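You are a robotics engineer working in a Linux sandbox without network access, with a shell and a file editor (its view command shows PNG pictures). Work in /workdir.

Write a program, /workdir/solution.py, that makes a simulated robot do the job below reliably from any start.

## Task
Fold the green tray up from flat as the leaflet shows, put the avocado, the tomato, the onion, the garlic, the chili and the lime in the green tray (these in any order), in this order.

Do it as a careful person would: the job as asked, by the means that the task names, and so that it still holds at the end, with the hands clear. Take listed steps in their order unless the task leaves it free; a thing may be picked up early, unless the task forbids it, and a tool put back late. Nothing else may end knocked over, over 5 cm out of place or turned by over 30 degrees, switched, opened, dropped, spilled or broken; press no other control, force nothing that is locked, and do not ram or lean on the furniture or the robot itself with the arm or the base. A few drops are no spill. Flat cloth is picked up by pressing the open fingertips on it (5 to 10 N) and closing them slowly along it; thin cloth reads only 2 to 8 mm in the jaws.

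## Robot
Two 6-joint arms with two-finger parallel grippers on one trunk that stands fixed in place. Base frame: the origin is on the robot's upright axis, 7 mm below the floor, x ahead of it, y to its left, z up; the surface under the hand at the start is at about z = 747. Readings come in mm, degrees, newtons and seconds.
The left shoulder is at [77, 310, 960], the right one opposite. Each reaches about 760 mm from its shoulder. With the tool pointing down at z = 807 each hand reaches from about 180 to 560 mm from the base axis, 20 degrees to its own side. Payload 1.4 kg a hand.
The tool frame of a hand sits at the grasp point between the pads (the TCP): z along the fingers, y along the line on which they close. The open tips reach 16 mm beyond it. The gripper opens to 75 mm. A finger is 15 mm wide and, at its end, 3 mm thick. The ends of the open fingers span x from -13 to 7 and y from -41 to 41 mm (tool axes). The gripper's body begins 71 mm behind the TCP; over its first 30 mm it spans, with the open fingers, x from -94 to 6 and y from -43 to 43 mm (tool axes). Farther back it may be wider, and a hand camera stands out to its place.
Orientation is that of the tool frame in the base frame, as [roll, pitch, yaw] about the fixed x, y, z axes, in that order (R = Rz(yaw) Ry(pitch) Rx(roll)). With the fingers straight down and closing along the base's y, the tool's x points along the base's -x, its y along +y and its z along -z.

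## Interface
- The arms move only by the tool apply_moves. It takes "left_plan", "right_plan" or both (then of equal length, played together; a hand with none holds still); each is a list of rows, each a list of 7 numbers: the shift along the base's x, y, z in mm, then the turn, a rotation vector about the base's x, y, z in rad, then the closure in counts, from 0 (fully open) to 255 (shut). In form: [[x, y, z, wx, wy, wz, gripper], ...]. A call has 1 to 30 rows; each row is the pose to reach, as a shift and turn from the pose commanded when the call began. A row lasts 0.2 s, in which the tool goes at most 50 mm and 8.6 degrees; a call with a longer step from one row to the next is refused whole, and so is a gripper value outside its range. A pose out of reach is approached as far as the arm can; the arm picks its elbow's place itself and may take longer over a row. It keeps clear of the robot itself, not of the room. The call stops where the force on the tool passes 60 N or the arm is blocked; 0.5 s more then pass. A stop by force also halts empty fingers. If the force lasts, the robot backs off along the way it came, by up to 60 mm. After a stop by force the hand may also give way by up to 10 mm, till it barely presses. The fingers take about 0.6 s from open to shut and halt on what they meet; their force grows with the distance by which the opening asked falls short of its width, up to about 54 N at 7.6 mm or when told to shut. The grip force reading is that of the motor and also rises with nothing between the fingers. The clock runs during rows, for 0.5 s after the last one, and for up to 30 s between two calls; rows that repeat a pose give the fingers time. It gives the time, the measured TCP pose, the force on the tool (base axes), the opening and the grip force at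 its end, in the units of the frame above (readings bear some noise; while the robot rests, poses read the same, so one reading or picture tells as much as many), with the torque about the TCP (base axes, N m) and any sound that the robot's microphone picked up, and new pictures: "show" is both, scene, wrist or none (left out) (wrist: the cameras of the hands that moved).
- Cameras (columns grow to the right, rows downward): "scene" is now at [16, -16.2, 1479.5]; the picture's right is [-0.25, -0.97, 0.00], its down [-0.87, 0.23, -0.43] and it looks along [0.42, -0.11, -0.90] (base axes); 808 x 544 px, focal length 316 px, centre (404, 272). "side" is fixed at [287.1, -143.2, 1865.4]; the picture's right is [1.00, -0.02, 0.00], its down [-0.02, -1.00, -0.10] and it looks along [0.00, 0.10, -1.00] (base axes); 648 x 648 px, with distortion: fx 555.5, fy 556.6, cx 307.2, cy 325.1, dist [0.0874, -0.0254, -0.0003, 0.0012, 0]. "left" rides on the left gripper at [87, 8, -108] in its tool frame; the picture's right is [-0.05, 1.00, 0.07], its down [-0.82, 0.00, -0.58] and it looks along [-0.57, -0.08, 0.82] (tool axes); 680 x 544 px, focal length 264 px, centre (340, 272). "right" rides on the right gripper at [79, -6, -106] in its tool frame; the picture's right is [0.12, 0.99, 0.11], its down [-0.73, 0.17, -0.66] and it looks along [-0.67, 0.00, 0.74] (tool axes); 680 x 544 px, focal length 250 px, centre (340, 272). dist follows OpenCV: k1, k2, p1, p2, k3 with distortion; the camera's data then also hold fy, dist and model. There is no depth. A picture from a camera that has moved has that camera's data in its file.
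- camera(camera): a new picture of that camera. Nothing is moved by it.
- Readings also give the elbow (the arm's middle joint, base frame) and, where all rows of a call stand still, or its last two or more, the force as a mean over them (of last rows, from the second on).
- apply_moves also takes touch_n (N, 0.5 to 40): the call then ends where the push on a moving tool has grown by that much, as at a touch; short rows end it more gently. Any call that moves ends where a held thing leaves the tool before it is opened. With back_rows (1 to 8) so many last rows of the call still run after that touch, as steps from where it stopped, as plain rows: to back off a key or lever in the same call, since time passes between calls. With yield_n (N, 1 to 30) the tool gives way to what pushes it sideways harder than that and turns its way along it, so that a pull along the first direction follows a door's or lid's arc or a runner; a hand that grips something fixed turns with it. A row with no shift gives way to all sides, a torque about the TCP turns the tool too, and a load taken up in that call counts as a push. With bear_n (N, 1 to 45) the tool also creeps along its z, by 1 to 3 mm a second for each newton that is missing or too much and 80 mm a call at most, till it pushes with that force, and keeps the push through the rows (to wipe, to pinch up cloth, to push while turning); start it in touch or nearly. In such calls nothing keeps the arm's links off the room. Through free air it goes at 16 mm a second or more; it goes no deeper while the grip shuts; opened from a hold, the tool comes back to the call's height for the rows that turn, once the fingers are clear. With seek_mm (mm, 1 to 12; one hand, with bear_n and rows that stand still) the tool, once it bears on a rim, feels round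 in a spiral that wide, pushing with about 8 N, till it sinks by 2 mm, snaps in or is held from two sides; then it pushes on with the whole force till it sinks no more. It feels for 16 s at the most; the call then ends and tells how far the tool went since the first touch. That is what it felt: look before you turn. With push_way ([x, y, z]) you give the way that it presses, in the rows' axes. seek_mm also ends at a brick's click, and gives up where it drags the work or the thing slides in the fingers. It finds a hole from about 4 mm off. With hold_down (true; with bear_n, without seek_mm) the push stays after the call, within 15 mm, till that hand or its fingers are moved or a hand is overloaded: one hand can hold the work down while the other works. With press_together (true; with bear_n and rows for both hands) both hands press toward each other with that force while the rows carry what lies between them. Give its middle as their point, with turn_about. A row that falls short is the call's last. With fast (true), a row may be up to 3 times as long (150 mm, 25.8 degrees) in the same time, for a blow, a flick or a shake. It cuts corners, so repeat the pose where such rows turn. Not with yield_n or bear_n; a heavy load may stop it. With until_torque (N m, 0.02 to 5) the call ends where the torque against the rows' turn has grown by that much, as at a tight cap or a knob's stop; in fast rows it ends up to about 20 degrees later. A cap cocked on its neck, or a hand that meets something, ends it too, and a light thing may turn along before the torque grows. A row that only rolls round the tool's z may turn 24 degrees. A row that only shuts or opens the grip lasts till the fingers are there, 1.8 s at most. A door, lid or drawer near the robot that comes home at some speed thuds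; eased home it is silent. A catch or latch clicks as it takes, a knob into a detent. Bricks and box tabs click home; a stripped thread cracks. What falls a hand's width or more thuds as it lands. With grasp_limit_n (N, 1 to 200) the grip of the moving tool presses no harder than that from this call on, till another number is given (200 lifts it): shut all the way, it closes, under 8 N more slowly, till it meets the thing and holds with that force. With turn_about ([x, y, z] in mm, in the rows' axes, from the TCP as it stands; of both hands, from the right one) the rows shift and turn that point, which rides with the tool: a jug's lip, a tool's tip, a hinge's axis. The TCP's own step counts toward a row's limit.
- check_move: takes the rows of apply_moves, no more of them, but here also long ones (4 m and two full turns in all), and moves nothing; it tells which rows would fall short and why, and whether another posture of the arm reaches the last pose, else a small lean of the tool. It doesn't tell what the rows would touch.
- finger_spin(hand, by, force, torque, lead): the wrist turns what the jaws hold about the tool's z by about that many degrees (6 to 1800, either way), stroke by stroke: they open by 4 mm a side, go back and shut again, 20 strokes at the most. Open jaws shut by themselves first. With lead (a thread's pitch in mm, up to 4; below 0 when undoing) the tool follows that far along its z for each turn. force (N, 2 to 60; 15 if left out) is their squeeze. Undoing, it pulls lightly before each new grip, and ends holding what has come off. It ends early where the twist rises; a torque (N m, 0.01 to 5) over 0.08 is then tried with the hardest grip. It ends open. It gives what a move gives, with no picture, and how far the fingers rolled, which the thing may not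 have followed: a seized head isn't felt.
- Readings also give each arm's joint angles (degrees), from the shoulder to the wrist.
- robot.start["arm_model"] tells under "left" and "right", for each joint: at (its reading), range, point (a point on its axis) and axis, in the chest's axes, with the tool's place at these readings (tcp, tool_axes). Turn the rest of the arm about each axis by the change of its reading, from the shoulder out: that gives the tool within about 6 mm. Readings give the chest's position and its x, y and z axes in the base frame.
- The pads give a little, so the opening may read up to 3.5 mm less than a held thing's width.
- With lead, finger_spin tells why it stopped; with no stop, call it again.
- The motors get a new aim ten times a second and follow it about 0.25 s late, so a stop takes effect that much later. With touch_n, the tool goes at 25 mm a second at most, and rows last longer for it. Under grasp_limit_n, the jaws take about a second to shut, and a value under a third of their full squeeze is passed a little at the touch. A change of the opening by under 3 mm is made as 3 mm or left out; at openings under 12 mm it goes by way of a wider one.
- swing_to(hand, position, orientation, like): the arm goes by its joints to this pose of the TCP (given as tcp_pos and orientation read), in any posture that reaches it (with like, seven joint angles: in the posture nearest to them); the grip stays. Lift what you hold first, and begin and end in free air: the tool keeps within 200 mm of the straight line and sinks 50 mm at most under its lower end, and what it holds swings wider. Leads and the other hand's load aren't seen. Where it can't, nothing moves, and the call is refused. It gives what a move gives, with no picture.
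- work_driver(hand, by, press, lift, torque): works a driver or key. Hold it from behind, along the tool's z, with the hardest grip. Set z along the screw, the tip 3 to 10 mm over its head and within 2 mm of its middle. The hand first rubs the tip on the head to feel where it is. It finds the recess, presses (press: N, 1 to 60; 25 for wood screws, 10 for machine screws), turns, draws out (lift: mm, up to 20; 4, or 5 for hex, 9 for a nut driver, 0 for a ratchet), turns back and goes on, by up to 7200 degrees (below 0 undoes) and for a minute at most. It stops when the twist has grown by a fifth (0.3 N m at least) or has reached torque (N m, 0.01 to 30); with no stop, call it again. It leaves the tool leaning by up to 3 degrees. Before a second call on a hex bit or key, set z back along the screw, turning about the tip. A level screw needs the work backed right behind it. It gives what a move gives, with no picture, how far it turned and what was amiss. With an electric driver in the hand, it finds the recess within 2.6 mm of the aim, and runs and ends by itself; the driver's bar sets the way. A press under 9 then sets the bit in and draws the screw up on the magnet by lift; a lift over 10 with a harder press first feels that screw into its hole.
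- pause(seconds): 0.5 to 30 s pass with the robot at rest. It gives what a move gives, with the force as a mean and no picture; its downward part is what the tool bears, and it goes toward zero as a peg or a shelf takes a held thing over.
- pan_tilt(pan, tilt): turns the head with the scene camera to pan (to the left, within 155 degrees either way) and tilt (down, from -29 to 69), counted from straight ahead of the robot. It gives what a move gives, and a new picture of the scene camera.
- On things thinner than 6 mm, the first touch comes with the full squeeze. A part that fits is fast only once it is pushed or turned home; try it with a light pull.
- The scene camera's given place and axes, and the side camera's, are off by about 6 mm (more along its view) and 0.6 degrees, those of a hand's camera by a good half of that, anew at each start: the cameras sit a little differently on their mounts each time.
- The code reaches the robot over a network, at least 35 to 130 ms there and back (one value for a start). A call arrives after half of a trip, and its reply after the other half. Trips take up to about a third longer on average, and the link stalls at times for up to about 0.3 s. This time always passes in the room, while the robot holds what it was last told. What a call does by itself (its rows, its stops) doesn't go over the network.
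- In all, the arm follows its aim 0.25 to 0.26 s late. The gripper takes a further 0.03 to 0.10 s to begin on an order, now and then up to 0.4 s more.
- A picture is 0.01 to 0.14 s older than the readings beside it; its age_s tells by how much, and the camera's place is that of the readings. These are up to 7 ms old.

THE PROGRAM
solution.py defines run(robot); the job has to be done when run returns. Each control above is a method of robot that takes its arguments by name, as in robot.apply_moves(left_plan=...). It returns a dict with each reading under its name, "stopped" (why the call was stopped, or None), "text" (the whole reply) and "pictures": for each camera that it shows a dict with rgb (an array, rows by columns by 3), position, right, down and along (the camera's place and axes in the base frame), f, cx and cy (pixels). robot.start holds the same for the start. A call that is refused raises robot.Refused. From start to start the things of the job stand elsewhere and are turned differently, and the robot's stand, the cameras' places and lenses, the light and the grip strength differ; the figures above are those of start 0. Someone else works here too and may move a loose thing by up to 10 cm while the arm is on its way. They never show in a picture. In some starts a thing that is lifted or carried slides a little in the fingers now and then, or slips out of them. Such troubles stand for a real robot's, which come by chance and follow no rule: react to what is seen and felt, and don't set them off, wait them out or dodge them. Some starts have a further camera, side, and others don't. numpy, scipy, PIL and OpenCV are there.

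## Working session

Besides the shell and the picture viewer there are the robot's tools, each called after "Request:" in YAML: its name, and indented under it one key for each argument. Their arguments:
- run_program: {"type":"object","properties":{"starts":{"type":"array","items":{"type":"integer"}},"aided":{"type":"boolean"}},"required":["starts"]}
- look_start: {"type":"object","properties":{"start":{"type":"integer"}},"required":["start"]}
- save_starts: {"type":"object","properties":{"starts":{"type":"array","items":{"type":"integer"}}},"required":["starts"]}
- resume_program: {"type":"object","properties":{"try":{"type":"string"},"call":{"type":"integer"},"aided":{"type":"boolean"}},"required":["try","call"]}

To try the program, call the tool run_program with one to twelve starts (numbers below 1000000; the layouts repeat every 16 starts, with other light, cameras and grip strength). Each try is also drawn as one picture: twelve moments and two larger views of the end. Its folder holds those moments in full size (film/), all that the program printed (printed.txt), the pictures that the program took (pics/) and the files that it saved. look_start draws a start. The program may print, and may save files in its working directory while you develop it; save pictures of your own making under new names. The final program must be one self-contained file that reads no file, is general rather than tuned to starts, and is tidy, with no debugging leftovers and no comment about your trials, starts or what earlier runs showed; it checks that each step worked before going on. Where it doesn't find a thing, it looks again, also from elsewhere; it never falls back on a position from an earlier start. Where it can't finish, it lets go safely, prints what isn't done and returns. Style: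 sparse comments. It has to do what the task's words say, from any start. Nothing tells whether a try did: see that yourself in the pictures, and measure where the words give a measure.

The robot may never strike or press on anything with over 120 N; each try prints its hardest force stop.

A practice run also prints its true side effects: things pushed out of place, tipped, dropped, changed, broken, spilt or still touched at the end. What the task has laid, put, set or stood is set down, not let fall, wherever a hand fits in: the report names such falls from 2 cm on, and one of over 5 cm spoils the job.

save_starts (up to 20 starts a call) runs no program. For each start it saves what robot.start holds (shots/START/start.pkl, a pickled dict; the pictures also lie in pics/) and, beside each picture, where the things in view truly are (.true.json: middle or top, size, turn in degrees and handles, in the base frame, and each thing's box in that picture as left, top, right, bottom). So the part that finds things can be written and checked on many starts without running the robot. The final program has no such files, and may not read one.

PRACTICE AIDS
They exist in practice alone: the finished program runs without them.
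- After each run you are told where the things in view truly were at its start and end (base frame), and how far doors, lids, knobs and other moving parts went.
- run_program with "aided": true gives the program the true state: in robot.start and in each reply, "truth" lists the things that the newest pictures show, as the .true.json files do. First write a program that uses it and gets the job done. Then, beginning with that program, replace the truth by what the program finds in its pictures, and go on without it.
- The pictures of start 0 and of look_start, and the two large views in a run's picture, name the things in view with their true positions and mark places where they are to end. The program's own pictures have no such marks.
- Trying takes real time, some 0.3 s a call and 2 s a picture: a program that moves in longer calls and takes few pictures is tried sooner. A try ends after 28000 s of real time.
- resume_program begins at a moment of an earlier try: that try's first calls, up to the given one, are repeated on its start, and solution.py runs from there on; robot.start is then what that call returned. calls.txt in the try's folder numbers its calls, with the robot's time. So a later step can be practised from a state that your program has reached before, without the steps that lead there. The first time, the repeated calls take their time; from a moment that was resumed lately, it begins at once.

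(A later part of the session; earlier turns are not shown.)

```bash
cd /workdir && cat src/50_scene.py
```

```text
# ---------------------------------------------------------------- the table and the things on it

# Longest radius, half width, height over width; redness and blueness beside the card's, brightness beside the table's.
KINDS = {'garlic': (23, 23, .8, (.47, .24, .1)), 'avocado': (56, 28, .95, (.36, 0, -1.05)),
         'tomato': (27, 27, .78, (1.35, -.25, -1)), 'onion': (26, 26, 1, (1.04, .4, -1.15)),
         'lime': (27, 23, .96, (.29, -.7, 0)), 'chili': (47, 12, .85, (0, -.36, -.4))}
TAPERED = {'avocado': (.6, 15), 'chili': (.45, 6)}  # length of the blunt end over that of the thin end; slope of the axis
DECK_HIDES = 210.  # up to this x the robot's own deck hides the table from the head
LEAFLET_UP = np.array([sin(30), 0, cos(30)])
LEAFLET = Solid([y * Y + v * LEAFLET_UP for y in (-214, 214) for v in (0, 306)] + box([190], (-214, 214), [0]))
LEAFLET_INK = np.array([y * Y + v * LEAFLET_UP for y, v in ((-128.5, 64), (25, 71), (155, 193))])


def disc(radius):
    return cv2.getStructuringElement(cv2.MORPH_ELLIPSE, (2 * int(radius) + 1,) * 2)


def blur(image, sigma):
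    return cv2.GaussianBlur(image, (0, 0), sigma)


def unlikeness(colours):
    return np.stack([norm((colours - np.float32(kind[3])) * np.float32([1, .7, .4])) for kind in KINDS.values()], -1)


def search_tray(belief, view):
    """Finds the tray, as far as it is folded, anywhere in a picture of the head camera."""
    level, pitch = belief.x[2], 6
    xs, ys = np.arange(-60, 1000, pitch), np.arange(-750, 751, pitch)
    plane = np.reshape(box(xs, ys, [level]), (len(xs), len(ys), 3))
    red = sample(view.colour[..., 0], view.project(plane))
    card = np.percentile(red[40:-50, 60:-60], 8)
    green = (np.clip((card + .24 - red) / .1, -1, 1) * view.shows(plane)).astype(np.float32)
    best = -np.inf, None
    for yaw in range(-90, 90, 2):
        shape = np.zeros((101, 101), np.uint8)
        for solid in panel_solids(pose_panels(belief.x[:3], turn(yaw * Z), belief.x[belief.FOLD])):
            flat = (view.on_level(view.project(solid.points), level) - belief.x[:3])[:, 1::-1] / pitch + 50
            cv2.fillConvexPoly(shape, cv2.convexHull(flat.round().astype(np.int32)), 1)
        pattern = 2 * shape.astype(np.float32) - cv2.dilate(shape, disc(5))
        _, score, _, (col, row) = cv2.minMaxLoc(cv2.matchTemplate(green, pattern, cv2.TM_CCORR))
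        best = max(best, (score / abs(pattern).sum(), (xs[row + 50], ys[col + 50], yaw)))
    if best[0] > .4:
        belief.forget(belief.TRAY[[0, 1, 3]], [25, 25, 6], best[1])
    return best[0] > .4


def find_leaflet(view, level):
    """The leaflet's board, placed by its three dark green drawings."""
    ink = cv2.erode((view.colour[..., 0] < view.card[0] + .24).astype(np.uint8), disc(1))
    _, _, stats, centres = cv2.connectedComponentsWithStats(ink)
    areas = stats[:, cv2.CC_STAT_AREA] * (stats[:, cv2.CC_STAT_AREA] < 5000)
    triples = np.reshape(list(itertools.permutations(centres[areas >= max(60, np.sort(areas)[-12:][0])], 3)), (-1, 3, 2))
    seen = view.on_level(triples, level + LEAFLET_INK[:, 2:]) @ [1, 1j, 0]
    drawn = LEAFLET_INK @ [1, 1j, 0]
    spin = np.exp(1j * np.angle(seen @ np.conj(drawn - drawn.mean())))
    feet = seen - spin[:, None] * drawn
    error = feet.std(1) + 100 * (spin.real < .3)
    if error.min(initial=np.inf) < 15:
        foot = feet[error.argmin()].mean()
        return LEAFLET.placed(np.array([foot.real, foot.imag, level]), turn(np.angle(spin[error.argmin()], deg=True) * Z))


def find_table_edge(belief, view):
    """The table's near edge as a direction into the table and a distance along that."""
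    origin, card = belief.x[:3], view.cover(panel_solids(belief.panels()), 12).astype(np.float32)
    along, edges = np.arange(-400, 401, 10.), [(.06, X, DECK_HIDES)]
    for yaw in np.arange(-35, 35.1, .5):
        inward, sideways, _ = turn(yaw * Z).T
        points = origin - np.arange(90, 300, 2.)[:, None, None] * inward + along[:, None] * sideways
        uv = view.project(points)
        colours, plain = sample(view.colour, uv), ((sample(card, uv) == 0) & (points[..., 0] > DECK_HIDES))[2:-2]
        steps = np.sort(np.where(plain, norm(colours[4:] - colours[:-4]), 9), axis=1)
        step = steps[np.arange(len(steps)), plain.sum(1) // 4] * (plain.sum(1) > 25)
        edges.append((step.max(), inward, points[2 + step.argmax(), 0] @ inward))
    return max(edges, key=lambda e: e[0])[1:]


class Thing:
    """A vegetable, taken as two half ellipsoids that meet where it is widest."""

    def __init__(self, name, centre, axes, radii, doubt=0.):
        self.name, self.centre, self.axes, self.radii, self.doubt = name, centre, axes, radii, doubt
        self.blunt = radii * [TAPERED.get(name, [1])[0], 1, 1]
        self.middle = centre + axes @ (radii - self.blunt) / 2

    def placed(self, p, R):
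        return Thing(self.name, p + R @ self.centre, R @ self.axes, self.radii)

    def seen_from(self, p, R):
        return self.placed(-p @ R, R.T)

    def radii_towards(self, local):
        return np.where(local[..., :1] < 0, self.blunt, self.radii)

    def extent(self, direction):
        local = direction @ self.axes
        return norm(local * self.radii_towards(local))

    def surface(self):
        return self.centre + BALL * self.radii_towards(BALL) @ self.axes.T

    def gap(self, points):
        local = (points - self.centre) @ self.axes
        return norm(local) * (1 - 1 / (norm(local / self.radii_towards(local)) + 1e-9))

    def graze(self, eye, rays):
        """By how much each ray misses the surface."""
        start, way, misses = (eye - self.centre) @ self.axes, rays @ self.axes, []
        for radii in (self.radii, self.blunt):
            nearest = start - way * (way @ (start / radii ** 2) / norm(way / radii) ** 2)[:, None]
            scaled = nearest / self.radii_towards(nearest)
            misses.append((norm(scaled) - 1) / norm(unit(scaled) / self.radii_towards(nearest)))
        return np.min(misses, axis=0)


def fit_thing(view, name, outline, middle, level, spread, surveyed):
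    """Fits a kind of thing to an outline. spread: how unsure the table's level is; surveyed: the thing as the head saw it."""
    (a, b, ratio, _), slope = KINDS[name], turn(TAPERED.get(name, (1, 0))[1] * Y)
    rays, at = view.rays(outline), view.on_level(middle, level + b * ratio)
    spread = np.hypot(spread, max(norm(at - view.eye) - 130, 0) / 16) if view.name in HANDS else .5
    yaw = np.angle((((view.on_level(outline, at[2]) - at) @ [1, 1j, 0]) ** 2).sum(), deg=True) / 2

    def thing(shape):
        radii = np.exp(shape[[3, 4, 4]] + shape[6] * Z) * [a, b, b * ratio]
        return Thing(name, np.array([*shape[:2], level + spread * shape[5] + radii[2]]), turn(shape[2] * Z) @ slope, radii)

    def misfit(shape):
        guess, usual = thing(shape), (*shape[3:] * [14, 14, 1, 20], 25 * (shape[3] - shape[4]), sin(shape[2] - yaw) / 2)
        shift = (guess.middle - surveyed.middle)[:2] / 6 if surveyed and norm(at - surveyed.middle) < 45 else (0, 0)
        return np.r_[np.arcsinh(guess.graze(view.eye, rays) * norm(at - view.eye) / norm(guess.centre - view.eye) / 1.5), usual, shift]

    fits = [least_squares(misfit, [*at[:2], start, .02, 0, 0, 0], x_scale=[1, 1, 5, .03, .03, .3, .03], max_nfev=30, ftol=1e-4)
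            for start in (yaw, yaw + 180)[:1 + (name in TAPERED)]]
    fit = min(fits, key=lambda f: f.cost)
    found = thing(fit.x)
    found.doubt = np.mean(abs(fit.fun[:len(rays)])) / 2 + 2 * abs(fit.x[3:5]).sum()
    return found


def in_tray(belief, points, margin=0):
    origin, axes = belief.tray()
    return (abs((points - origin) @ axes)[..., :2] < INSIDE - margin).all(-1)


class Tabletop:
    """A picture, prepared for finding vegetables on the table and in the folded tray."""

    def __init__(self, view, belief, leaflet):
        self.view, self.level = view, belief.x[2]
        uv = np.stack(np.meshgrid(*map(np.arange, view.size)), -1)
        card, self.hidden = view.cover(panel_solids(belief.panels()), 3), view.cover(view.robot + [leaflet] * bool(leaflet), 5)
        self.colour = view.colour - np.float32([*view.card[:2], 0])
        self.grain = 3 if view.name in HANDS else 1
        table = self.table_colour(view.on_level(uv[::4, ::4], self.level) - belief.x[:3], ~(card | self.hidden)[::4, ::4])
        tray = in_tray(belief, view.on_level(uv, self.level + WALL), 3) & belief.finished
        change = np.where(tray[..., None], self.colour * np.float32([1, 1, 0]), self.colour - table)
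        self.hidden |= card & ~tray
        self.colour = np.maximum(self.colour - table * np.float32(Z), np.float32([-9, -.8, -1.3]))
        detail = blur(abs(blur(view.colour[..., 2], .4 * self.grain) - blur(view.colour[..., 2], 1 + .5 * self.grain)), self.grain)
        rough = (detail > .004 + 2.2 * np.median(detail[~self.hidden])) & ~tray
        self.bare = (norm(blur(change, 1) * [1, 1, .15]) < .12) & ~rough
        self.bold = norm(change * [1, 1, .3]) > .21
        unlike = unlikeness(blur(self.colour, self.grain))
        pale = (blur(change @ np.float32([0, 1.4, .6]), .8) > .07) & (change[..., 2] > -.5)
        pale = np.where(tray, self.bold & (unlike.argmin(-1) == 0), pale)
        bluish = blur(change @ np.float32([-.8, 1, 0]), .6 + .4 * self.grain) * ~tray
        ribbed = cv2.erode(cv2.dilate((rough & ~self.hidden).astype(np.uint8), disc(2 * self.grain)), disc(3 * self.grain + 1)) > 0
        self.faint = [pale, bluish > .04, bluish > .1, ribbed]
        self.masks = [self.bold] + [self.bold & (unlike[..., 1:].argmin(-1) == k) & ~(pale & tray) for k in range(5)]

    def table_colour(self, spots, plain):
        """The colour that the bare table would have at each pixel."""
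        small = self.colour[::4, ::4]
        plain = plain & (abs(spots[..., 0] - 150) < 450) & (abs(spots[..., 1]) < 800)
        sure = plain & (abs(spots[..., 0] - 180) < 280) & (abs(spots[..., 1]) < 520)
        table = usual = np.median(small[sure] if sure.sum() > 300 else small.reshape(-1, 3), axis=0)
        for tolerance, span in ((.1, 4), (.06, 2.5)):
            weights = (plain & (norm((small - table) * [1, 1, .35]) < tolerance)).astype(np.float32)[..., None]
            sums = blur(np.dstack([(small - usual) * weights, weights]), span * (1 + self.grain))
            table = usual + sums[..., :3] / (sums[..., 3:] + .01)
        return cv2.resize(table, tuple(self.view.size))

    def outlines(self):
        """The outlines of whatever stands out, both whole and split by colour, with their areas and possible kinds."""
        for mask, whole, kinds in [(m, m, ['garlic']) for m in self.faint] + [(m, self.bold, KINDS) for m in self.masks]:
            core = (mask & ~self.hidden).astype(np.uint8)
            core = cv2.morphologyEx(cv2.morphologyEx(core, cv2.MORPH_CLOSE, disc(self.grain)), cv2.MORPH_OPEN, disc(self.grain))
            core |= cv2.dilate(core, disc(2)) & whole & ~self.hidden
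            for contour in cv2.findContours(core, cv2.RETR_LIST, cv2.CHAIN_APPROX_NONE)[0]:
                if (area := -cv2.contourArea(contour, oriented=True)) > 15:
                    yield contour[::max(1, len(contour) // 50), 0], area, kinds

    def candidates(self, level, spread, surveyed):
        view = self.view
        for outline, area, kinds in self.outlines():
            middle, outward = outline.mean(0), unit(np.roll(outline, 2, 0) - np.roll(outline, -2, 0))[:, ::-1] * [1, -1]
            at = view.on_level(middle, self.level + 20)
            scale = view.f / ((at - view.eye) @ view.axes[:, 2])
            if not (0 < scale < 4 and 200 < area / scale ** 2 < 12000 and 175 < at[0] < 950 and abs(at[1]) < 700):
                continue
            beside, ring = (tuple(np.clip(outline + r * outward + .5, 0, view.size - 1).astype(int).T[::-1]) for r in (2.5, 4 + 12 * scale))
            step = norm((sample(view.colour, outline + 2 * outward) - sample(view.colour, outline - 3 * outward)) * [1, 1, .3])
            sharp = view.inside(outline) & ~self.hidden[beside] & ~self.bold[beside] & (step > .55 * np.median(step))
            bare = (self.bare[ring] & ~self.hidden[ring]).sum() / max((~self.hidden[ring]).sum(), 1)
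            unlike = unlikeness(np.median(sample(self.colour, (outline + middle) / 2), axis=0))
            shading = np.ptp(np.percentile(sample(view.colour[..., 2], .6 * outline + .4 * middle), (15, 85)))
            for name, amiss in zip(kinds, unlike):
                if sharp.mean() > .3 and bare > .3 and shading > .02 and amiss < min(unlike.min() + .6, 1):
                    thing = fit_thing(view, name, (outline + .3 * outward)[sharp], middle, level, spread, surveyed.get(name))
                    filled = area / cv2.contourArea(cv2.convexHull(view.project(thing.surface()).astype(np.float32)))
                    thing.doubt += 1 - bare + .5 * (1 - sharp.mean()) + 1.5 * amiss + max(3 - shading / .02, 0) + max(1.5 - 2.5 * filled, 0)
                    yield thing


def identify(body, view, level=None):
    """The vegetables in a picture, by name. Of two likely ones, that nearer to where it was last seen counts."""
    belief, found = body.belief, {}
    candidates = list(Tabletop(view, belief, body.leaflet).candidates(level or belief.x[2], 1 if level else 4, body.surveyed))
    for thing in candidates:
        thing.doubt += 3 * (thing.name not in body.lifted and in_tray(belief, thing.centre))
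        if last := body.things.get(thing.name):
            away = norm(thing.middle - last.middle)
            thing.doubt += min(away / 150, 1.2 if thing.name in body.packed else .3) + 3 * (view.name in HANDS and away > 150)
        thing.doubt += sum(norm(thing.centre - spot) < 40 for spot in body.empty_spots)
    for thing in sorted(candidates, key=lambda t: t.doubt):
        if thing.doubt < 2.8 and all(min(other.gap(thing.centre), thing.gap(other.centre)) > 2 for other in found.values()):
            found.setdefault(thing.name, thing)
    return found


def head_views(body):
    """Turns the head to ever other views of the table, with the arms out of the way."""
    body.park()
    for pan, tilt, reach in ((0, 62, None), (25, 55, (230, 620)), (-25, 55, (420, 650))):
        for arm in body.arms.values() if reach else ():
            arm.use(WORLD).to([reach[0], reach[1] * arm.side, body.belief.x[2] + 230], DOWN)
        body.call('pan_tilt', pan=pan, tilt=tilt)
        yield body.view('scene')


def sight_tray(belief, view):
    return belief.update(view, 3) or search_tray(belief, view) and belief.update(view)


def find_tray(body):
    for view in head_views(body):
        if search_tray(body.belief, view) and body.belief.update(view):
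            return
    raise Failed('the tray was not found')


def survey(body):
    """Finds the tray, the leaflet, the table's edge and the vegetables."""
    belief, found, body.surveyed = body.belief, {}, {}
    for view in head_views(body):
        sight_tray(belief, view)
        body.leaflet = find_leaflet(view, belief.x[2]) or body.leaflet
        body.table_edge = body.table_edge or find_table_edge(belief, view)
        found.update({n: thing for n, thing in identify(body, view).items() if n not in found or thing.doubt < found[n].doubt})
        if body.leaflet and all(n in body.packed or n in found and found[n].doubt < 2 for n in KINDS):
            break
    for name, thing in found.items():
        if in_tray(belief, thing.centre):
            body.packed[name] = thing.seen_from(*belief.tray())
        else:
            body.packed.pop(name, None)
    body.things, body.surveyed = {**{n: thing.placed(*belief.tray()) for n, thing in body.packed.items()}, **found}, found
```

```bash
cd /workdir && cat src/40_motion.py src/60_fold.py | head -c 29500
```

```text
# ---------------------------------------------------------------- moving

OPEN = 75.
TIP, CORNER = np.array([.5, 0, 16.]), np.array([5, 0, 16.])
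WORLD = 0 * Z, np.eye(3)
Row = namedtuple('Row', 'p R width push step')


class Arm:
    """Moves a point of the tool through waypoints, which are given in a frame and inherit what they leave out."""

    def __init__(self, body, hand):
        self.body, self.hand, self.side = body, hand, SIDE[hand]
        self.command, self.width, self.adrift = Row(*read_pose(body.reading, hand), OPEN, 0 * Z, 40.), OPEN, False
        self.frame, self.point, self.R, self.queue, self.stance = WORLD, TIP, DOWN, [], None
        self.shoulder, self.sideways = CHEST + [60, 300 * self.side, 0], turn(-90 * self.side * Z) @ DOWN
        self.lens = (body.reading['pictures'][hand]['position'] - self.command.p) @ self.command.R

    @property
    def other(self):
        return self.body.arms[-self.side]

    def opening(self):
        return self.body.reading[self.hand + '_grip_width']

    def force(self):
        return self.body.reading[self.hand + '_wrist_force'] @ self.frame[1]

    def tool(self):
        return self.body.belief.tool(self.hand, self.body.reading)

    def where(self):
        (p, R), (origin, axes) = self.tool(), self.frame
        return (p + R @ self.point - origin) @ axes

    def use(self, frame=None):
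        """Takes waypoints in this frame from now on; by default that of the tray as it now stands."""
        frame = frame or self.body.belief.tray()
        self.frame, self.R, self.point = frame, frame[1].T @ self.frame[1] @ self.R, TIP
        return self

    def joints(self, at, R, point=TIP, push=0 * Z):
        origin, axes = self.frame
        return self.body.belief.joints_for(self.hand, origin + axes @ (at - R @ point), axes @ R, axes @ push, point)

    def row(self, at, R, push, step=40.):
        """The command for a waypoint. Where the arm is too short or the wrist would meet the leaflet, the hand leans away."""
        (origin, axes), leaflet = self.frame, self.body.leaflet
        pivot = unit(np.cross(origin + axes @ at - self.shoulder, Z)) @ axes
        for lean in range(40):
            q, room = self.joints(at, turn(lean * pivot) @ R, self.point, push)
            p, turned, points, spindles = forward(self.hand, q)
            if room > 3 and not (leaflet and leaflet.gap(points[4] + 50 * self.side * spindles[4]) < 52):
                return Row(p, turned, self.width, axes @ push, step)
        raise Failed('a place is out of reach for the %s arm' % self.hand)

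    def reaching(self, at, R=DOWN):
        """The orientation R, leant away from the shoulder as far as it takes to reach a point in the room."""
        away = (at - self.shoulder) * [1, 1, 0]
        return turn(np.clip((norm(away) - 435) / 4, 0, 55) * np.cross(unit(away), Z)) @ R

    def add(self, at, R=None, point=None, push=0 * Z, width=None, step=40.):
        self.R = self.R if R is None else R
        self.point = self.point if point is None else point
        self.width = self.width if width is None else width
        self.stance = None
        self.queue.append(self.row(at, self.R, push, step))

    def to(self, at, R=None, point=None, push=0 * Z, width=None, step=40., **options):
        self.add(at, R, point, push, width, step)
        return self.run(**options)

    def brace(self, at, press):
        """Presses on a spot, and from now on answers every sideways push of the other hand with an equal one."""
        self.to(at, push=-press * Z, step=8)
        self.stance = at, press

    def answer(self, push):
        (at, press), push = self.stance, push * [1, 1, 0] @ self.frame[1]
        return self.row(at, self.R, -max(norm(push) - 2, 0) * unit(push) - press * Z)

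    def steady(self):
        """Draws what it presses on back to where that lay."""
        for force in (2, 3, 4.5, 6, 8) if self.stance else ():
            astray = self.frame[1] @ (self.where() - self.stance[0]) * [1, 1, 0]
            if norm(astray) < 9:
                break
            self.body.play({self: [self.answer((2 + force * share) * unit(astray)) for share in (.5, 1, 1, 1, 1, .5, 0)]})

    def grip(self, width, force):
        self.width = width
        self.queue.append(self.command._replace(width=width))
        self.run(grasp_limit_n=force)
        return self.opening()

    def rows(self):
        rows = [self.command]
        for end in self.queue:
            start = rows[-1]
            spin = turn_of(end.R @ start.R.T)
            need = norm(end.p - start.p) / end.step, norm(spin) / np.clip(end.step / 2.5, 2, 8), norm((end.push - start.push)[:2]) / 3
            for t in np.linspace(0, 1, 2 + int(max(need) - 1e-6))[1:]:
                rows.append(end._replace(p=start.p + t * (end.p - start.p), R=turn(t * spin) @ start.R,
                                         push=start.push + t * (end.push - start.push)))
        return rows[1:]

    def run(self, **options):
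        """Plays the waypoints. Returns whether a touch that was asked for ended them."""
        while self.queue:
            rows = self.rows()
            plans, self.queue = {self: rows[:30]}, rows[30:]
            if self.other.stance and any(row.push[:2].any() for row in [self.command] + rows[:30]):
                plans[self.other] = [self.other.answer(row.push) for row in rows[:30]]
            reply = self.body.play(plans, **options)
            if 'held thing left' in reply['text']:
                row = re.search(r'stopped in row (\d+)', reply['text'])
                self.queue = rows[min(int(row[1]) if row else 30, len(rows)) - 1:]
                if self.other.stance:
                    self.other.brace(*self.other.stance)
            elif reply['stopped']:
                self.queue = []
                if 'touch_n' not in options:
                    raise Failed(reply['stopped'])
                return True
        return False

    def rise(self, height):
        """Goes straight up till the fingertips are at least that high over the table."""
        if self.stance:
            self.to(self.stance[0] + 4 * Z, step=3)
        self.use(WORLD)
        at, level = self.where(), self.body.belief.tray()[0][2] + height
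        if at[2] < level - 5:
            self.to([at[0], at[1], level])

    def park(self):
        self.rise(130)
        rest = np.array([300, 470 * self.side, self.body.belief.tray()[0][2] + 210])
        if norm(self.where() - rest) > 15:
            self.to(rest, DOWN)


class Body:
    def __init__(self, robot):
        self.robot, self.reading, self.belief = robot, robot.start, Belief()
        self.arms = {SIDE[hand]: Arm(self, hand) for hand in HANDS}
        self.clicks, self.things, self.surveyed, self.packed, self.lifted, self.empty_spots = 0, {}, {}, {}, set(), []
        self.leaflet = self.table_edge = self.workplace = self.stage = None

    def call(self, control, **arguments):
        try:
            reply = getattr(self.robot, control)(**arguments)
        except self.robot.Refused as refusal:
            raise Failed(refusal) from None
        if 'time_s' in reply:
            self.reading = reply
        self.clicks += sum(line.count('click') for line in reply['text'].splitlines() if line.startswith('heard'))
        return reply

    def play(self, plans, **options):
        for arm, rows in plans.items():
            options[arm.hand + '_plan'] = [[*(row.p - arm.command.p), *(turn_of(row.R @ arm.command.R.T) * RAD),
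                                            255 * (1 - row.width / OPEN)] for row in rows]
        before, reply = self.reading, self.call('apply_moves', **options)
        for arm, rows in plans.items():
            arm.command = rows[-1]
        for arm in self.arms.values():
            arm.adrift |= bool(reply['stopped']) or arm.hand + ' hand out of reach' in reply['text']
            if reply['stopped'] or arm.adrift and norm(arm.force()) < 4:
                arm.command = Row(*read_pose(before if arm.stance else reply, arm.hand), arm.command.width, 0 * Z, 40.)
                arm.adrift = arm.tool()[0][2] < self.belief.x[2] + 85
        return reply

    def run_both(self):
        """Plays both arms' waypoints together, one to a row."""
        plans = {arm: arm.queue for arm in self.arms.values()}
        for arm in plans:
            arm.queue = []
        for i in range(0, max(map(len, plans.values())), 30):
            if stop := self.play({arm: rows[i:i + 30] for arm, rows in plans.items()})['stopped']:
                raise Failed(stop)

    def park(self):
        for arm in sorted(self.arms.values(), key=lambda a: -a.tool()[0][2]):
            arm.park()

    def let_go(self):
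        for arm in self.arms.values():
            arm.queue, arm.stance = [], None
        for arm in self.arms.values():
            if arm.opening() > 4:
                arm.grip(min(arm.opening() + 25, OPEN), 200)
        self.park()

    def view(self, camera):
        return self.belief.place(View(camera, {**self.reading, **self.call('camera', camera=camera)}))

    def look(self, camera, shift=.5, ranges=None):
        view = self.view(camera)
        self.belief.update(view, shift, ranges)
        return view


# ---------------------------------------------------------------- folding

# How a panel is pried up. Rows: its angle, the hand's roll, the opening, the push inwards and upwards.
WALL_COURSE = np.array([(0, 19, 66, 13, 4), (12, 19, 60, 15, 4), (28, 19, 54, 15, 2), (60, 10, 30, 11, 0), (88, 10, 30, 8, 0)])
FLAP_COURSE = np.array([(0, 19, 40, 6, 2), (8, 24, 40, 5.5, 2.5), (25, 40, 40, 4, 2.5), (50, 40, 40, 4, 2), (64, 30, 35, 4, 1)])


def leaning_out(arm, angle):
    return turn(-angle * arm.side * X) @ arm.sideways


def at_end(arm, inward, height):
    """A point on the tray's middle line, given from the fold of the end wall on the arm's side."""
    return np.array([0, arm.side * (HALF_LENGTH - inward), height])


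def inspect(body, arm, ranges, sx=0):
    """Looks along the tray from beyond its end, where the walls, the ears and the end flap all show."""
    for attempt in range(4):
        if attempt:
            body.belief.blur(body.belief.FOLD, 7)
        if attempt > 1:
            find_tray(body)
        arm.rise(105)
        arm.other.steady()
        arm.use().to([30 * sx, arm.side * (170 + 15 * abs(sx)), 110 + 15 * attempt], leaning_out(arm, 15 + 7 * abs(sx)), width=0, grasp_limit_n=200)
        if body.look(arm.hand, 6, ranges).fits:
            return
    raise Failed('the tray does not look as it should')


def strayed(belief, frame):
    """Whether the tray has slid well away from where it stood."""
    origin, axes = belief.tray()
    return norm(origin - frame[0]) > 18 or norm(turn_of(axes.T @ frame[1])) > 7


def hold_down(body, arm, x, y, roll=0):
    """Keeps the tray in place with a fingertip on its floor."""
    spot = np.array([x, y, CARD])
    if strayed(body.belief, body.workplace):
        lay_ready(body)
    if not arm.stance or norm(arm.stance[0] - spot) > 1 or strayed(body.belief, arm.frame):
        arm.other.park()
        inspect(body, arm, {})
        arm.use().to(spot + 100 * Z, turn(roll * Y) @ leaning_out(arm, 35 if roll else 27), CORNER)
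        arm.to(spot + 12 * Z)
        arm.to(spot - Z, step=6)
        arm.brace(spot, 30)


def pry(body, arm, fold, edge, upright, lean, course, effort, press):
    """Lifts a panel by its free edge till it keeps a bend. The fingertip bites on the edge with one corner and
    rocks onto its other corner, which raises the edge far enough for the pad to scoop it up."""
    out, across, length = unit((edge - fold) * [1, 1, 0]), upright[:, 0], norm(edge - fold)
    rest, top = max(np.arcsin(edge[2] / length) / RAD, 0), course[-1][0]

    def pose(angle, gap, below, push=None, rocked=1., step=40.):
        roll, width, inward, up = (np.interp(angle, course[:, 0], column) for column in course.T[1:])
        inward, up = push or (effort * inward, up)
        yaw, roll, tilt = (np.interp(rocked, (0, .5, 1), v) for v in ((9, 9, -1), (9, 9, roll), (-5, 15, lean)))
        arm.add(fold + (length * cos(angle) + gap) * out + max(length * sin(angle) - below, 0) * Z,
                turn(yaw * np.cross(across, out)) @ turn(roll * np.cross(Z, out)) @ turn(tilt * np.cross(Z, across)) @ upright,
                CORNER + width / 2 * (out @ upright), up * Z - inward * out, width, step)
        return arm

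    rocking, low = (0, .5, .8, 1) if edge[2] < 6 else [1], edge[2] < 9
    arm.rise(90)
    arm.use()
    pose(rest, 10, min(edge[2] - 85, -22), (0, 0)).run()
    pose(rest, 10, -22, (0, 0)).run()
    body.look(arm.hand, 1)
    arm.use()
    pose(rest, 7, -8, (0, 0), rocking[0]).run()
    pose(rest, 7, 11, (0, -5 * low), rocking[0], 5).run()
    press -= np.clip(arm.force()[2] - 8.5, -3, 4)
    for rocked in rocking:
        pose(rest, 0, 11, (13 * effort, -press) if low else None, rocked, 6).run()
    for angle in np.linspace(rest + 5, top, 14):
        pose(angle, -angle * length / 2000, np.interp(angle, (8, 35), (np.clip(edge[2], 3, 11), 11)), step=4)
    arm.run()
    for share in (.8, .6, .45):
        pose(top * share, 4, 11, (0, 0), step=12)
    pose(top * .45, 18, -15, (0, 0), step=12).run()


def crease_wall(body, arm, sx, y, far):
    """Folds a started wall far over and holds it there, so that it springs back to nearly upright."""
    rest = body.belief.angle('wall', sx)

    def behind(angle):
        return np.array([sx * (HALF_WIDTH + 42 * cos(angle) + 5 * sin(angle)), y, 1.5 + 42 * sin(angle) - 3 * cos(angle)])

    def under_edge(angle, gap):
        return np.array([sx * (HALF_WIDTH + WALL * cos(angle) + gap), y, WALL * sin(angle) - 14])

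    def rolled(angle):
        return turn(sx * np.clip((angle - 80) / 3, 0, 20) * Y) @ leaning_out(arm, 28)

    arm.rise(85)
    arm.grip(0, 200)
    arm.use().to([*under_edge(rest, 14)[:2], 85], rolled(0), CORNER)
    arm.add(under_edge(rest, 14), step=20)
    for angle in np.arange(rest, 80, 10):
        arm.add(under_edge(angle, 5), push=-4 * sx * X, step=8)
    for angle in np.linspace(90, far, 7):
        arm.add(behind(angle), rolled(angle), push=8 * np.array([-sx * sin(angle), 0, cos(angle)]), step=10)
    arm.to(behind(far), push=np.array([-sx * 6, 0, -14]), step=8)
    body.call('pause', seconds=10)
    for angle in np.linspace(far - 6, 60, 6):
        arm.add(behind(angle), rolled(angle), step=15)
    arm.to(behind(60) + 50 * Z)
    inspect(body, arm, {('wall', sx): (10, 110), ('ear', sx, 1): (-45, 5), ('ear', sx, -1): (-45, 5)}, sx)


def fold_ear(body, arm, sx, far):
    """Sweeps an ear well past square, so that it stays turned in."""
    wall, rest = body.belief.angle('wall', sx), body.belief.angle('ear', sx, arm.side)

    def behind(angle, along=52, up=20):
        return np.array([sx * (HALF_WIDTH + up * cos(wall) - along * sin(angle) * sin(wall)), arm.side * (EAR_ROOT + along * cos(angle)),
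                         1.5 + up * sin(wall) + along * sin(angle) * cos(wall)])

    def rolled(angle):  # the tip has to lead: a push on the ear's top would dig its foot into the card
        return turn(sx * np.interp(angle, (-30, 0, 55, 100), (5, 22, 22, 0)) * Y) @ leaning_out(arm, 25)

    arm.rise(90)
    arm.use().to([*behind(rest - 25)[:2], 90], rolled(rest - 25), width=0, grasp_limit_n=200)
    arm.add(behind(rest - 25) + 5 * Z, step=20)
    for stretch in np.array_split([*np.linspace(rest - 10, far, 12), far, far], 4):
        for angle in stretch:
            push = np.array([-2 * sx * cos(angle), -2 * arm.side * sin(angle), 1.5 * (5 < angle < 90)])
            arm.add(behind(angle), rolled(angle), push=push, step=12)
        arm.run()
        if norm(arm.force()) > 13:
            break
    for angle in np.linspace(angle, angle / 3, 7):
        arm.add(behind(angle), step=15)
    arm.to([*behind(angle)[:2], 95])
    inspect(body, arm, {('ear', sx, arm.side): (-20, 110)})


def roll_over(body, arm):
    """Sweeps the flap up and over the ears with the back of a finger, and ends with the jaws astride the double wall."""
    def sweep(inward, height, width, ahead, up):
        arm.add(at_end(arm, inward, height), DOWN, TIP - arm.side * (width / 2 + 1.5) * Y, up * Z - arm.side * ahead * Y, width, 6)

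    arm.rise(110)
    arm.use().to(at_end(arm, -124, 115), DOWN, width=0, grasp_limit_n=200)
    arm.add(at_end(arm, -126, 25), step=20)
    for waypoint in ((-120, 6, 0, 0, 0), (-108, 6, 0, 2, 0), (-99, 27, 0, 3, 1), (-87, 46, 0, 4, 1), (-72, 63, 0, 4, 1), (-54, 75, 0, 4, 1),
                     (-26, 79, 0, 4, 0), (0, 82, 0, 4, 0), (20, 80, 30, 4, 0), (34, 72, 58, 3, -2)):
        sweep(*waypoint)
    for inward, height, width, down in ((38, 60, 64, 4), (38, 50, 63, 4), (36, 42, 52, 4), (32, 34, 36, 4), (26, 27, 28, 4),
                                        (30, 20, 33, 1), (30, 10, 33, 1)):
        sweep(inward, height, width, 0, -down)
        arm.run()
        if arm.force()[2] > 20:
            return False
    return True


def gather(body, arm):
    """Does the same for a flap that is curled already: one finger pushes its wall upright, the other comes down on the curl."""
    arm.rise(110)
    arm.use()
    for inward, height, roll, width, ahead in ((-66, 100, 35, 72, 0), (-64, 20, 35, 72, 0), (-35, 29, 35, 72, 2), (-2, 40, 35, 72, 5),
                                               (-2, 42, 35, 48, 5), (-2, 37, 15, 42, 4), (-2, 28, 0, 32, 3), (-3, 11, 0, 33, 0)):
        arm.to(at_end(arm, inward, height), turn(-roll * arm.side * X) @ DOWN, TIP + arm.side * width / 2 * Y,
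               -arm.side * ahead * Y, width, 30 if height > 90 else 7)
        if arm.force()[2] > 20:
            return False
    return True


def lock_tabs(body, arm):
    """Squeezes the double wall till its tabs stand over their slots, lets them sink in and presses them home."""
    def rock(inward, height):
        for angle in (6, -6, 0):  # rocking lets the inner wall creep along the pad
            arm.add(at_end(arm, inward, height), turn(angle * Y) @ DOWN, step=5)
        arm.run()

    for width in (33, 28, 23, 18, 14):
        arm.add(at_end(arm, width / 2 - 2, 11), point=TIP, width=width, step=6)
    for _ in range(5):
        arm.to(at_end(arm, 6, 11), width=0, step=2, grasp_limit_n=200)
        rock(4, 12)
        if arm.opening() < 10.5:
            break
        arm.grip(arm.opening() + 4, 200)
    closed = 6 < arm.grip(0, 10) < 12
    if closed:
        rock(3.4, 4)
    arm.to(at_end(arm, 3.4, 8), step=6)
    arm.grip(40, 200)
    return closed


def press_rim(body, arm, force):
    arm.grip(0, 200)
    for inward in (3.4, -1, 8):
        arm.use().to(at_end(arm, inward, 80), arm.sideways)
        arm.to(at_end(arm, inward, 59), step=6)
        arm.to(at_end(arm, inward, 57), push=-10 * Z, step=6)
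        if arm.force()[2] > 5:
            arm.to(at_end(arm, inward, 57), push=-force * Z, step=6)
            arm.to(at_end(arm, inward, 59), step=6)
            break
    arm.rise(90)


def until(done, steps, trouble):
    """Yields one step after another while the work is not done."""
    for step in steps:
        if done():
            return
        yield step
    if not done():
        raise Failed(trouble)


def raise_wall(body, sx):
    body.stage = 'far wall' if sx > 0 else 'the rest'
    lay_ready(body)
    belief, (origin, axes) = body.belief, body.workplace
    arm = body.arms[1 if origin[1] + 140 * sx * axes[1, 0] > 0 else -1]
    y = arm.side * np.clip((160 if sx > 0 else 50) - arm.side * origin[1], -55, 95)
    hold = body, arm.other, -18 * sx, y - 12 * arm.side, -22 * sx
    for effort in until(lambda: belief.angle('wall', sx) > 32, (1, 1, 1.15, .9, 1.25, 1.1), 'a long wall would not come up'):
        hold_down(*hold)
        edge = belief.folded(('wall', sx), [sx * (HALF_WIDTH + WALL), y, 0])
        pry(body, arm, np.array([sx * HALF_WIDTH, y, 0]), edge, arm.sideways, 28, WALL_COURSE, effort, 8)
        inspect(body, arm, {('wall', sx): (0, 85)}, sx)
    for depth in until(lambda: belief.angle('wall', sx) > 79, (144, 147, 150, 154), 'a long wall does not stay up'):
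        hold_down(*hold)
        crease_wall(body, arm, sx, y, depth)


def end_spans(sy, outer, rim, inner, walls, ears):
    return {('outer', sy): outer, ('rim', sy): rim, ('inner', sy): inner, ('wall', 1): walls, ('wall', -1): walls,
            ('ear', 1, sy): ears, ('ear', -1, sy): ears}


def start_flap(body, arm):
    for press in until(lambda: body.belief.angle('outer', arm.side) > 8, (5, 3, 7, 1, 5), 'an end flap would not come up'):
        hold_down(body, arm.other, 0, -85 * arm.side)
        edge = body.belief.folded(('inner', arm.side), at_end(arm, -FLAP, 0))
        pry(body, arm, at_end(arm, 0, 0), edge, DOWN, 18, FLAP_COURSE, .95, press)
        inspect(body, arm, end_spans(arm.side, (0, 70), (-5, 55), (-3, 8), (76, 88), (60, 76)))


def tuck_ears(body, arm):
    hold_down(body, arm.other, 0, -85 * arm.side)
    inspect(body, arm, {('ear', sx, arm.side): (-45, 100) for sx in (1, -1)})
    for sx in (1, -1):
        for depth in until(lambda: body.belief.angle('ear', sx, arm.side) > 72, (140, 150, 158), 'an ear does not stay in'):
            hold_down(body, arm.other, 0, -85 * arm.side)
            fold_ear(body, arm, sx, depth)


def close_end(body, arm):
    belief, sy, clicks = body.belief, arm.side, body.clicks
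    spans = end_spans(sy, (0, 100), (-45, 140), (30, 60), (80, 90), (70, 95))

    def locked():
        return body.clicks >= clicks + 2

    hold_down(body, arm.other, 0, -85 * sy)
    inspect(body, arm, spans)
    for _ in until(locked, range(4), 'the tabs of the %s end did not click home' % arm.hand):
        start_flap(body, arm)
        hold_down(body, arm.other, 0, -85 * sy)
        curled = belief.angle('rim', sy) + belief.angle('inner', sy) > 55
        if (gather if curled else roll_over)(body, arm) and lock_tabs(body, arm):
            inspect(body, arm, dict.fromkeys(spans, (88, 91)))
            press_rim(body, arm, 17 if locked() else 26)
        inspect(body, arm, {} if locked() else spans)


def persist(step, body, *arguments):
    """Takes a step, and after a mishap lets go and begins it anew."""
    for last in (False, False, True):
        try:
            return step(body, *arguments)
        except Failed as trouble:
            if last:
                raise
            print('Beginning a step anew: %s.' % trouble)
            body.let_go()


def fold_tray(body):
    find_tray(body)
    for arm in body.arms.values():
        persist(calibrate, body, arm)
    for sx in (1, -1):
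        persist(raise_wall, body, sx)
    for step, sides in ((tuck_ears, (1, -1)), (start_flap, (-1, 1)), (close_end, (1, -1))):
        for side in sides:
            persist(step, body, body.arms[side])
    body.belief.finished = True
```

```bash
cd /workdir && cat src/70_pick.py
```

```text
# ---------------------------------------------------------------- packing

SQUEEZE = {'tomato': 5, 'chili': 6, 'garlic': 8, 'lime': 8, 'onion': 10, 'avocado': 14}
PAD = np.array([-6, 0, -4.])  # the middle of the pads
CARRY = 104.  # height of a carried thing's middle
WALL_POINTS = np.array(box((-85, 85), range(-130, 131, 10), (20, 38, 55)) + box(range(-80, 81, 10), (-135, -125, 125, 135), (20, 38, 55)), float)
DECK = Solid(box((-200, 180), (-440, 440), (700, 826)))  # the plate that carries the arms
DECK_POINTS = np.array(box((90, 120, 150, 180), range(-440, 441, 12), [826]), float)
Hold = namedtuple('Hold', 'cost at R point width')  # point: where the thing's middle lies in the hand


def hand_shape(arm, width):
    return hand_solids(*WORLD, width)[:4] + [LENS.placed(arm.lens, np.eye(3))]


def hand_gap(shape, p, R, points):
    local = (points - p) @ R
    return min(solid.gap(local).min(initial=99) for solid in shape)


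def lowest(shape, R):
    return min((solid.points @ R[2]).min() for solid in shape)


def crowded(gap, wanted):
    return max(wanted - gap, 0) ** 2 / 8


def obstacles(body, but):
    origin, axes = body.belief.tray()
    others = [t for n, t in body.things.items() if n != but and n not in body.packed] + [t.placed(origin, axes) for t in body.packed.values()]
    return np.vstack([DECK_POINTS, origin + WALL_POINTS @ axes.T] + [t.surface() for t in others])


def way_out(body, arm, hold):
    """The places and orientations by which a thing is lifted and drawn out in front of the leaflet."""
    level = body.belief.x[2]
    above = np.array([*(hold.at - 75 * hold.R[:, 2])[:2], level + CARRY - min(hold.R[2] @ (arm.lens - hold.point), 0)])
    clear = np.array([np.clip(above[0], 330, 390), above[1], level + CARRY])
    return (above, hold.R), (clear, arm.reaching(clear))


def leaflet_gap(body, arm, hold, shape):
    if not body.leaflet:
        return np.inf
    (above, R), (clear, upright) = way_out(body, arm, hold)
    poses = [(hold.at, R)] + [(above + t * (clear - above), turn(t * turn_of(upright @ R.T)) @ R) for t in (0, .25, .5)]
    corners, hand = body.leaflet.points, np.vstack([solid.points for solid in shape]) - hold.point
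    frame = np.vstack([np.linspace(corners[i], corners[i + 1], 20) for i in (0, 2)])
    return min(min(body.leaflet.gap(at + hand @ R.T).min(), hand_gap(shape, at - R @ hold.point, R, frame)) for at, R in poses)


def plan_grasp(body, arm, thing, like=None):
    """The most upright grasp across the thing that is within reach, clear of all else and leaves the thing in view."""
    out, points, options = unit((thing.centre - arm.shoulder) * [1, 1, 0]), obstacles(body, thing.name), []
    points = points[norm(points - thing.centre) < 260]
    heading = np.degrees(np.arctan2(out[1], out[0]))
    leans = [(0, 0), *itertools.product([*range(4, 48, 4), *range(48, 70, 2)], (0, 25, -25, 60, -60)),
             *itertools.product(range(8, 29, 4), (130, 180, -130))]
    for (lean, swerve), spin in itertools.product(leans, range(-100, 101, 10)):
        R = turn(lean * np.cross(turn(swerve * Z) @ out, Z)) @ turn((heading + spin) * Z) @ DOWN
        askew = abs(R[:, 1] @ thing.axes[:, 0]) * ((thing.radii[0] + thing.blunt[0]) / 2 - thing.radii[1])
        change = 0 if like is None else min(norm(turn_of(R @ like.T)) / 10, 2)
        options.append((lean / 5 + askew ** 2 / 4 + 25 * R[2, 1] ** 2 + (spin / 70) ** 2 + change, R))
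    best = Hold(90, *[None] * 4)
    arm.use(WORLD)
    for base, R in sorted(options, key=lambda o: o[0]):
        if base >= best.cost:
            break
        if arm.joints(thing.centre, R, 8 * Z)[1] < 4:
            continue
        span = 2 * max(thing.extent(R[:, 1]), thing.extent(-R[:, 1]))
        for play, depth in itertools.product((26, 14), (0, 4, 8)):
            width = min(span + play, OPEN)
            shape, p = hand_shape(arm, width), thing.centre - R @ (PAD + depth * Z)
            p[2] = max(p[2], thing.centre[2] - thing.radii[2] + 2 - lowest(shape, R))
            hold = Hold(0, thing.centre, R, (thing.centre - p) @ R, width)
            cost = (base + depth ** 2 / 10 + crowded(width - span, 20) + crowded(-hold.point[0], 3) + crowded(-hold.point[2], -9) * 4
                    + crowded(arm.joints(p, R, 0 * Z)[1], 12) + crowded(hand_gap(shape, p, R, points), 10))
            if cost < best.cost:
                eye = p + R @ arm.lens
                cost += crowded(leaflet_gap(body, arm, hold, shape), 25) / 2 + 40 * np.mean(DECK.entry(eye, thing.surface() - eye, 5) < 1)
                best = min(best, hold._replace(cost=cost), key=lambda h: h.cost)
    return best if best.at is not None else None


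def plan_place(arm, held, width, others):
    """Where and how to set a held thing down, in the tray's frame. Each hand fills the tray from its own end."""
    shape, points = hand_shape(arm, width), np.vstack([WALL_POINTS] + [t.surface() for t in others])
    spots, options = np.array(box(range(-60, 61, 6), range(-100, 101, 8), [0]), float), []
    for yaw, lean in itertools.product(range(-30, 121, 30), (0, 14, 28)):
        R = turn(lean * np.cross(unit([3, -arm.side, 0]), Z)) @ turn(-arm.side * yaw * Z) @ DOWN
        thing = held.placed(-R @ held.centre, R)
        places = spots + (CARD + thing.extent(Z)) * Z
        gaps = [INSIDE @ abs(way[:2]) - places @ way - thing.extent(way) for way in (X, Y, -X, -Y)]
        for other in others:
            away = (places - other.centre) * [1, 1, 0]
            gaps.append(norm(away) - other.extent(unit(away)) - thing.extent(-unit(away)))
        costs = (np.maximum(10 - np.array(gaps), 0) ** 2).sum(0) / 8 + lean / 5 - (arm.side * places[:, 1] + abs(places[:, 0])) / 12
        options += [(cost, at, R) for cost, at in zip(costs, places)]
    best = Hold(np.inf, *[None] * 4)
    arm.use()
    for base, at, R in sorted(options, key=lambda o: o[0]):
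        if base >= best.cost:
            break
        cost = base + crowded(hand_gap(shape, at - R @ held.centre, R, points), 8)
        if cost < best.cost and arm.joints(at, R, held.centre)[1] > 8:
            best = Hold(cost, at, R, held.centre, width)
    if best.at is None:
        raise Failed('the tray is out of reach')
    return best


class Errand:
    """Takes one thing from the table to the tray."""

    def __init__(self, body, thing):
        self.body, self.thing, self.name, self.views = body, thing, thing.name, []
        self.arm = body.arms[1 if thing.centre[1] > 0 else -1]
        self.hold, self.held = plan_grasp(body, self.arm, thing), None

    def holding(self):
        return self.arm.width == 0 and self.arm.opening() > 10

    def locate(self, level=None):
        """Finds the thing in the hand camera's picture. From too low down, an earlier picture has to do."""
        body, (p, R) = self.body, self.arm.tool()
        if (p + R @ self.arm.lens)[2] > body.belief.x[2] + 68:
            self.views.insert(0, body.view(self.arm.hand))
        for view in self.views[:2 if level else 1]:
            seen = identify(body, view, level)
            if self.name in seen:
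                body.things.update({name: thing for name, thing in seen.items() if name == self.name or thing.doubt < 1.3})
                moved, self.thing = norm((seen[self.name].centre - self.thing.centre)[:2]), seen[self.name]
                self.thing.centre[2] = (level or body.belief.x[2]) + self.thing.radii[2]
                return moved
        body.empty_spots.append(self.thing.centre)
        raise Failed('the %s is no longer in sight' % self.name)

    def replan(self, level=None):
        """Looks at the thing and plans its grasp anew. Tells whether that is much the same as before."""
        moved, before = self.locate(level), self.hold
        self.hold = plan_grasp(self.body, self.arm, self.thing, before.R)
        if not self.hold:
            raise Failed('there is no room to grasp the %s' % self.name)
        return moved < 20 and norm(turn_of(self.hold.R @ before.R.T)) < 25

    def lower(self, at, way, beyond=0):
        """Comes the last bit of the way and presses on a little. Tells whether nothing stopped it early."""
        arm = self.arm
        arm.to(at - way, step=15)
        aim = at + np.clip(at - way - arm.where(), -4, 4) * [1, 1, 0]
        arm.add(aim, step=6)
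        return not arm.to(aim - beyond * Z, step=4, touch_n=12) or norm(arm.where() - at) < 16

    def feel_table(self, at):
        """Presses the fingertips down from a place just over the table, which tells its level as this arm reads it."""
        arm = self.arm
        for depth in (7, 12, 17, 22):
            arm.to(at - depth * Z, step=4)
            if arm.force()[2] > 5:
                break
        p, R = arm.tool()
        return p[2] + lowest(hand_shape(arm, arm.width)[:2], R)

    def feel_short(self):
        """Does so a little short of the thing, for a hand that has to lean too far to do it astride the thing."""
        arm, hold = self.arm, self.hold
        ahead, level = unit(hold.R[:, 2] * [1, 1, 0]), self.body.belief.x[2]
        at = np.r_[(hold.at - (self.thing.extent(ahead) + 45) * ahead)[:2], level + 2]
        arm.to(at + 50 * Z, turn(38 * np.cross(ahead, Z)) @ DOWN, TIP)
        self.lower(at, -20 * Z)
        level = self.feel_table(at)
        arm.to(at + 50 * Z, step=15)
        return level

    def leans_far(self):
        shape = hand_shape(self.arm, self.hold.width)
        return lowest(shape[2:], self.hold.R) < lowest(shape[:2], self.hold.R) + 15

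    def close_in(self):
        """Comes nearer look by look, and starts from above again where the thing has moved."""
        body, arm, level = self.body, self.arm, None
        clear, upright = way_out(body, arm, self.hold)[1]
        arm.use(WORLD).to(clear + 30 * Z, upright, self.hold.point, width=OPEN, grasp_limit_n=200)
        for _ in range(5):
            above, R = way_out(body, arm, self.hold)[0]
            arm.to(above, R, self.hold.point)
            if not self.replan(level):
                continue
            if self.leans_far() and not level:
                level = self.feel_short()
                continue
            arm.to(self.hold.at - 52 * self.hold.R[:, 2], self.hold.R, self.hold.point, width=self.hold.width, step=15)
            if self.replan(level):
                return
            arm.to(above)
        raise Failed('the %s does not lie still' % self.name)

    def grasp(self):
        body, arm, hold = self.body, self.arm, self.hold
        arm.R, arm.point, arm.width = hold.R, hold.point, hold.width
        if not self.lower(hold.at, 48 * hold.R[:, 2]):
            raise Failed('something is in the way at the %s' % self.name)
        if not self.leans_far() and self.locate(self.feel_table(hold.at)) > 24:
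            raise Failed('the %s has moved' % self.name)
        at, self.hold = self.thing.centre, hold._replace(at=self.thing.centre)
        arm.to(at, step=5)
        short = np.clip(at - arm.where(), -3, [3, 3, 0])
        if norm(short) > 2:
            arm.to(at + short, step=5)
        arm.grip(0, SQUEEZE[self.name])
        body.call('pause', seconds=1)
        if arm.opening() < 2 * self.thing.radii[1] - 11:
            arm.grip(hold.width, 200)
            raise Failed('the jaws missed the %s' % self.name)
        self.held = self.thing.seen_from(*arm.tool())
        self.held.centre[1] = 0
        body.lifted.add(self.name)
        arm.add(at + 15 * Z, step=8)
        for at, R in way_out(body, arm, self.hold):
            arm.to(at, R, step=18)

    def sight_tray(self):
        """Carries the thing over the tray and makes sure where that stands."""
        body, arm, belief = self.body, self.arm, self.body.belief
        for _ in range(3):
            frame = arm.use().frame
            arm.to([30, 10 * arm.side, CARRY], turn(-45 * arm.side * Z) @ DOWN, self.held.centre, step=20)
            if not body.look(arm.hand, 4).fits:
                aside = np.array([380, frame[0][1] + 330 * arm.side, frame[0][2] + CARRY])
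                arm.use(WORLD).to(aside, DOWN, self.held.centre, step=20)
                if not sight_tray(belief, body.view('scene')):
                    break
            if not strayed(belief, frame):
                return
        raise Failed('the tray was not found')

    def release(self, hold):
        arm = self.arm
        arm.to(arm.where() + Z * (arm.force()[2] > 5), step=5)
        kept = self.holding()
        arm.grip(hold.width, SQUEEZE[self.name])
        arm.to(hold.at - 45 * hold.R[:, 2], step=10)
        return kept

    def deliver(self):
        body, arm, others = self.body, self.arm, list(self.body.packed.values())
        for _ in range(3):
            if self.holding():
                self.sight_tray()
            if not self.holding():
                raise Failed('the %s slipped out of the fingers' % self.name)
            spot = plan_place(arm, self.held, min(arm.opening() + 11, OPEN), others)
            others.append(self.held.placed(spot.at - spot.R @ spot.point, spot.R))
            arm.to([*spot.at[:2], CARRY], spot.R, spot.point, step=20)
            if self.lower(spot.at, (spot.at[2] - CARRY + 10) * Z, 5):
                if self.release(spot):
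                    body.packed[self.name] = others[-1]
                    body.things[self.name] = others[-1].placed(*body.belief.tray())
                return
            arm.to([*spot.at[:2], CARRY], step=15)
        raise Failed('there is no room in the tray for the %s' % self.name)

    def put_back(self):
        arm, hold = self.arm, self.hold
        arm.rise(CARRY - 15)
        for at, R in way_out(self.body, arm, hold)[::-1]:
            arm.to(at, R, hold.point, step=18)
        self.lower(hold.at, -20 * Z, 5)
        self.release(hold)

    def run(self):
        try:
            self.close_in()
            self.grasp()
            self.deliver()
        except Failed as trouble:
            print('Looking again: %s.' % trouble)
            self.arm.queue = []
            if self.holding():
                self.put_back()


def pack(body):
    """Packs the things one by one, the large and the easy ones first."""
    tries, body.empty_spots = dict.fromkeys(KINDS, 0), []
    survey(body)
    while len(body.packed) < len(KINDS):
        errands = [Errand(body, thing) for name, thing in body.things.items() if name not in body.packed and tries[name] < 4]
        errands = [errand for errand in errands if errand.hold]
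        if not errands:
            raise Failed('the rest was not found or could not be taken')
        errand = min(errands, key=lambda e: e.hold.cost + 8 * tries[e.name] - e.thing.radii[0] / 3)
        tries[errand.name] += 1
        errand.run()
        survey(body)
```

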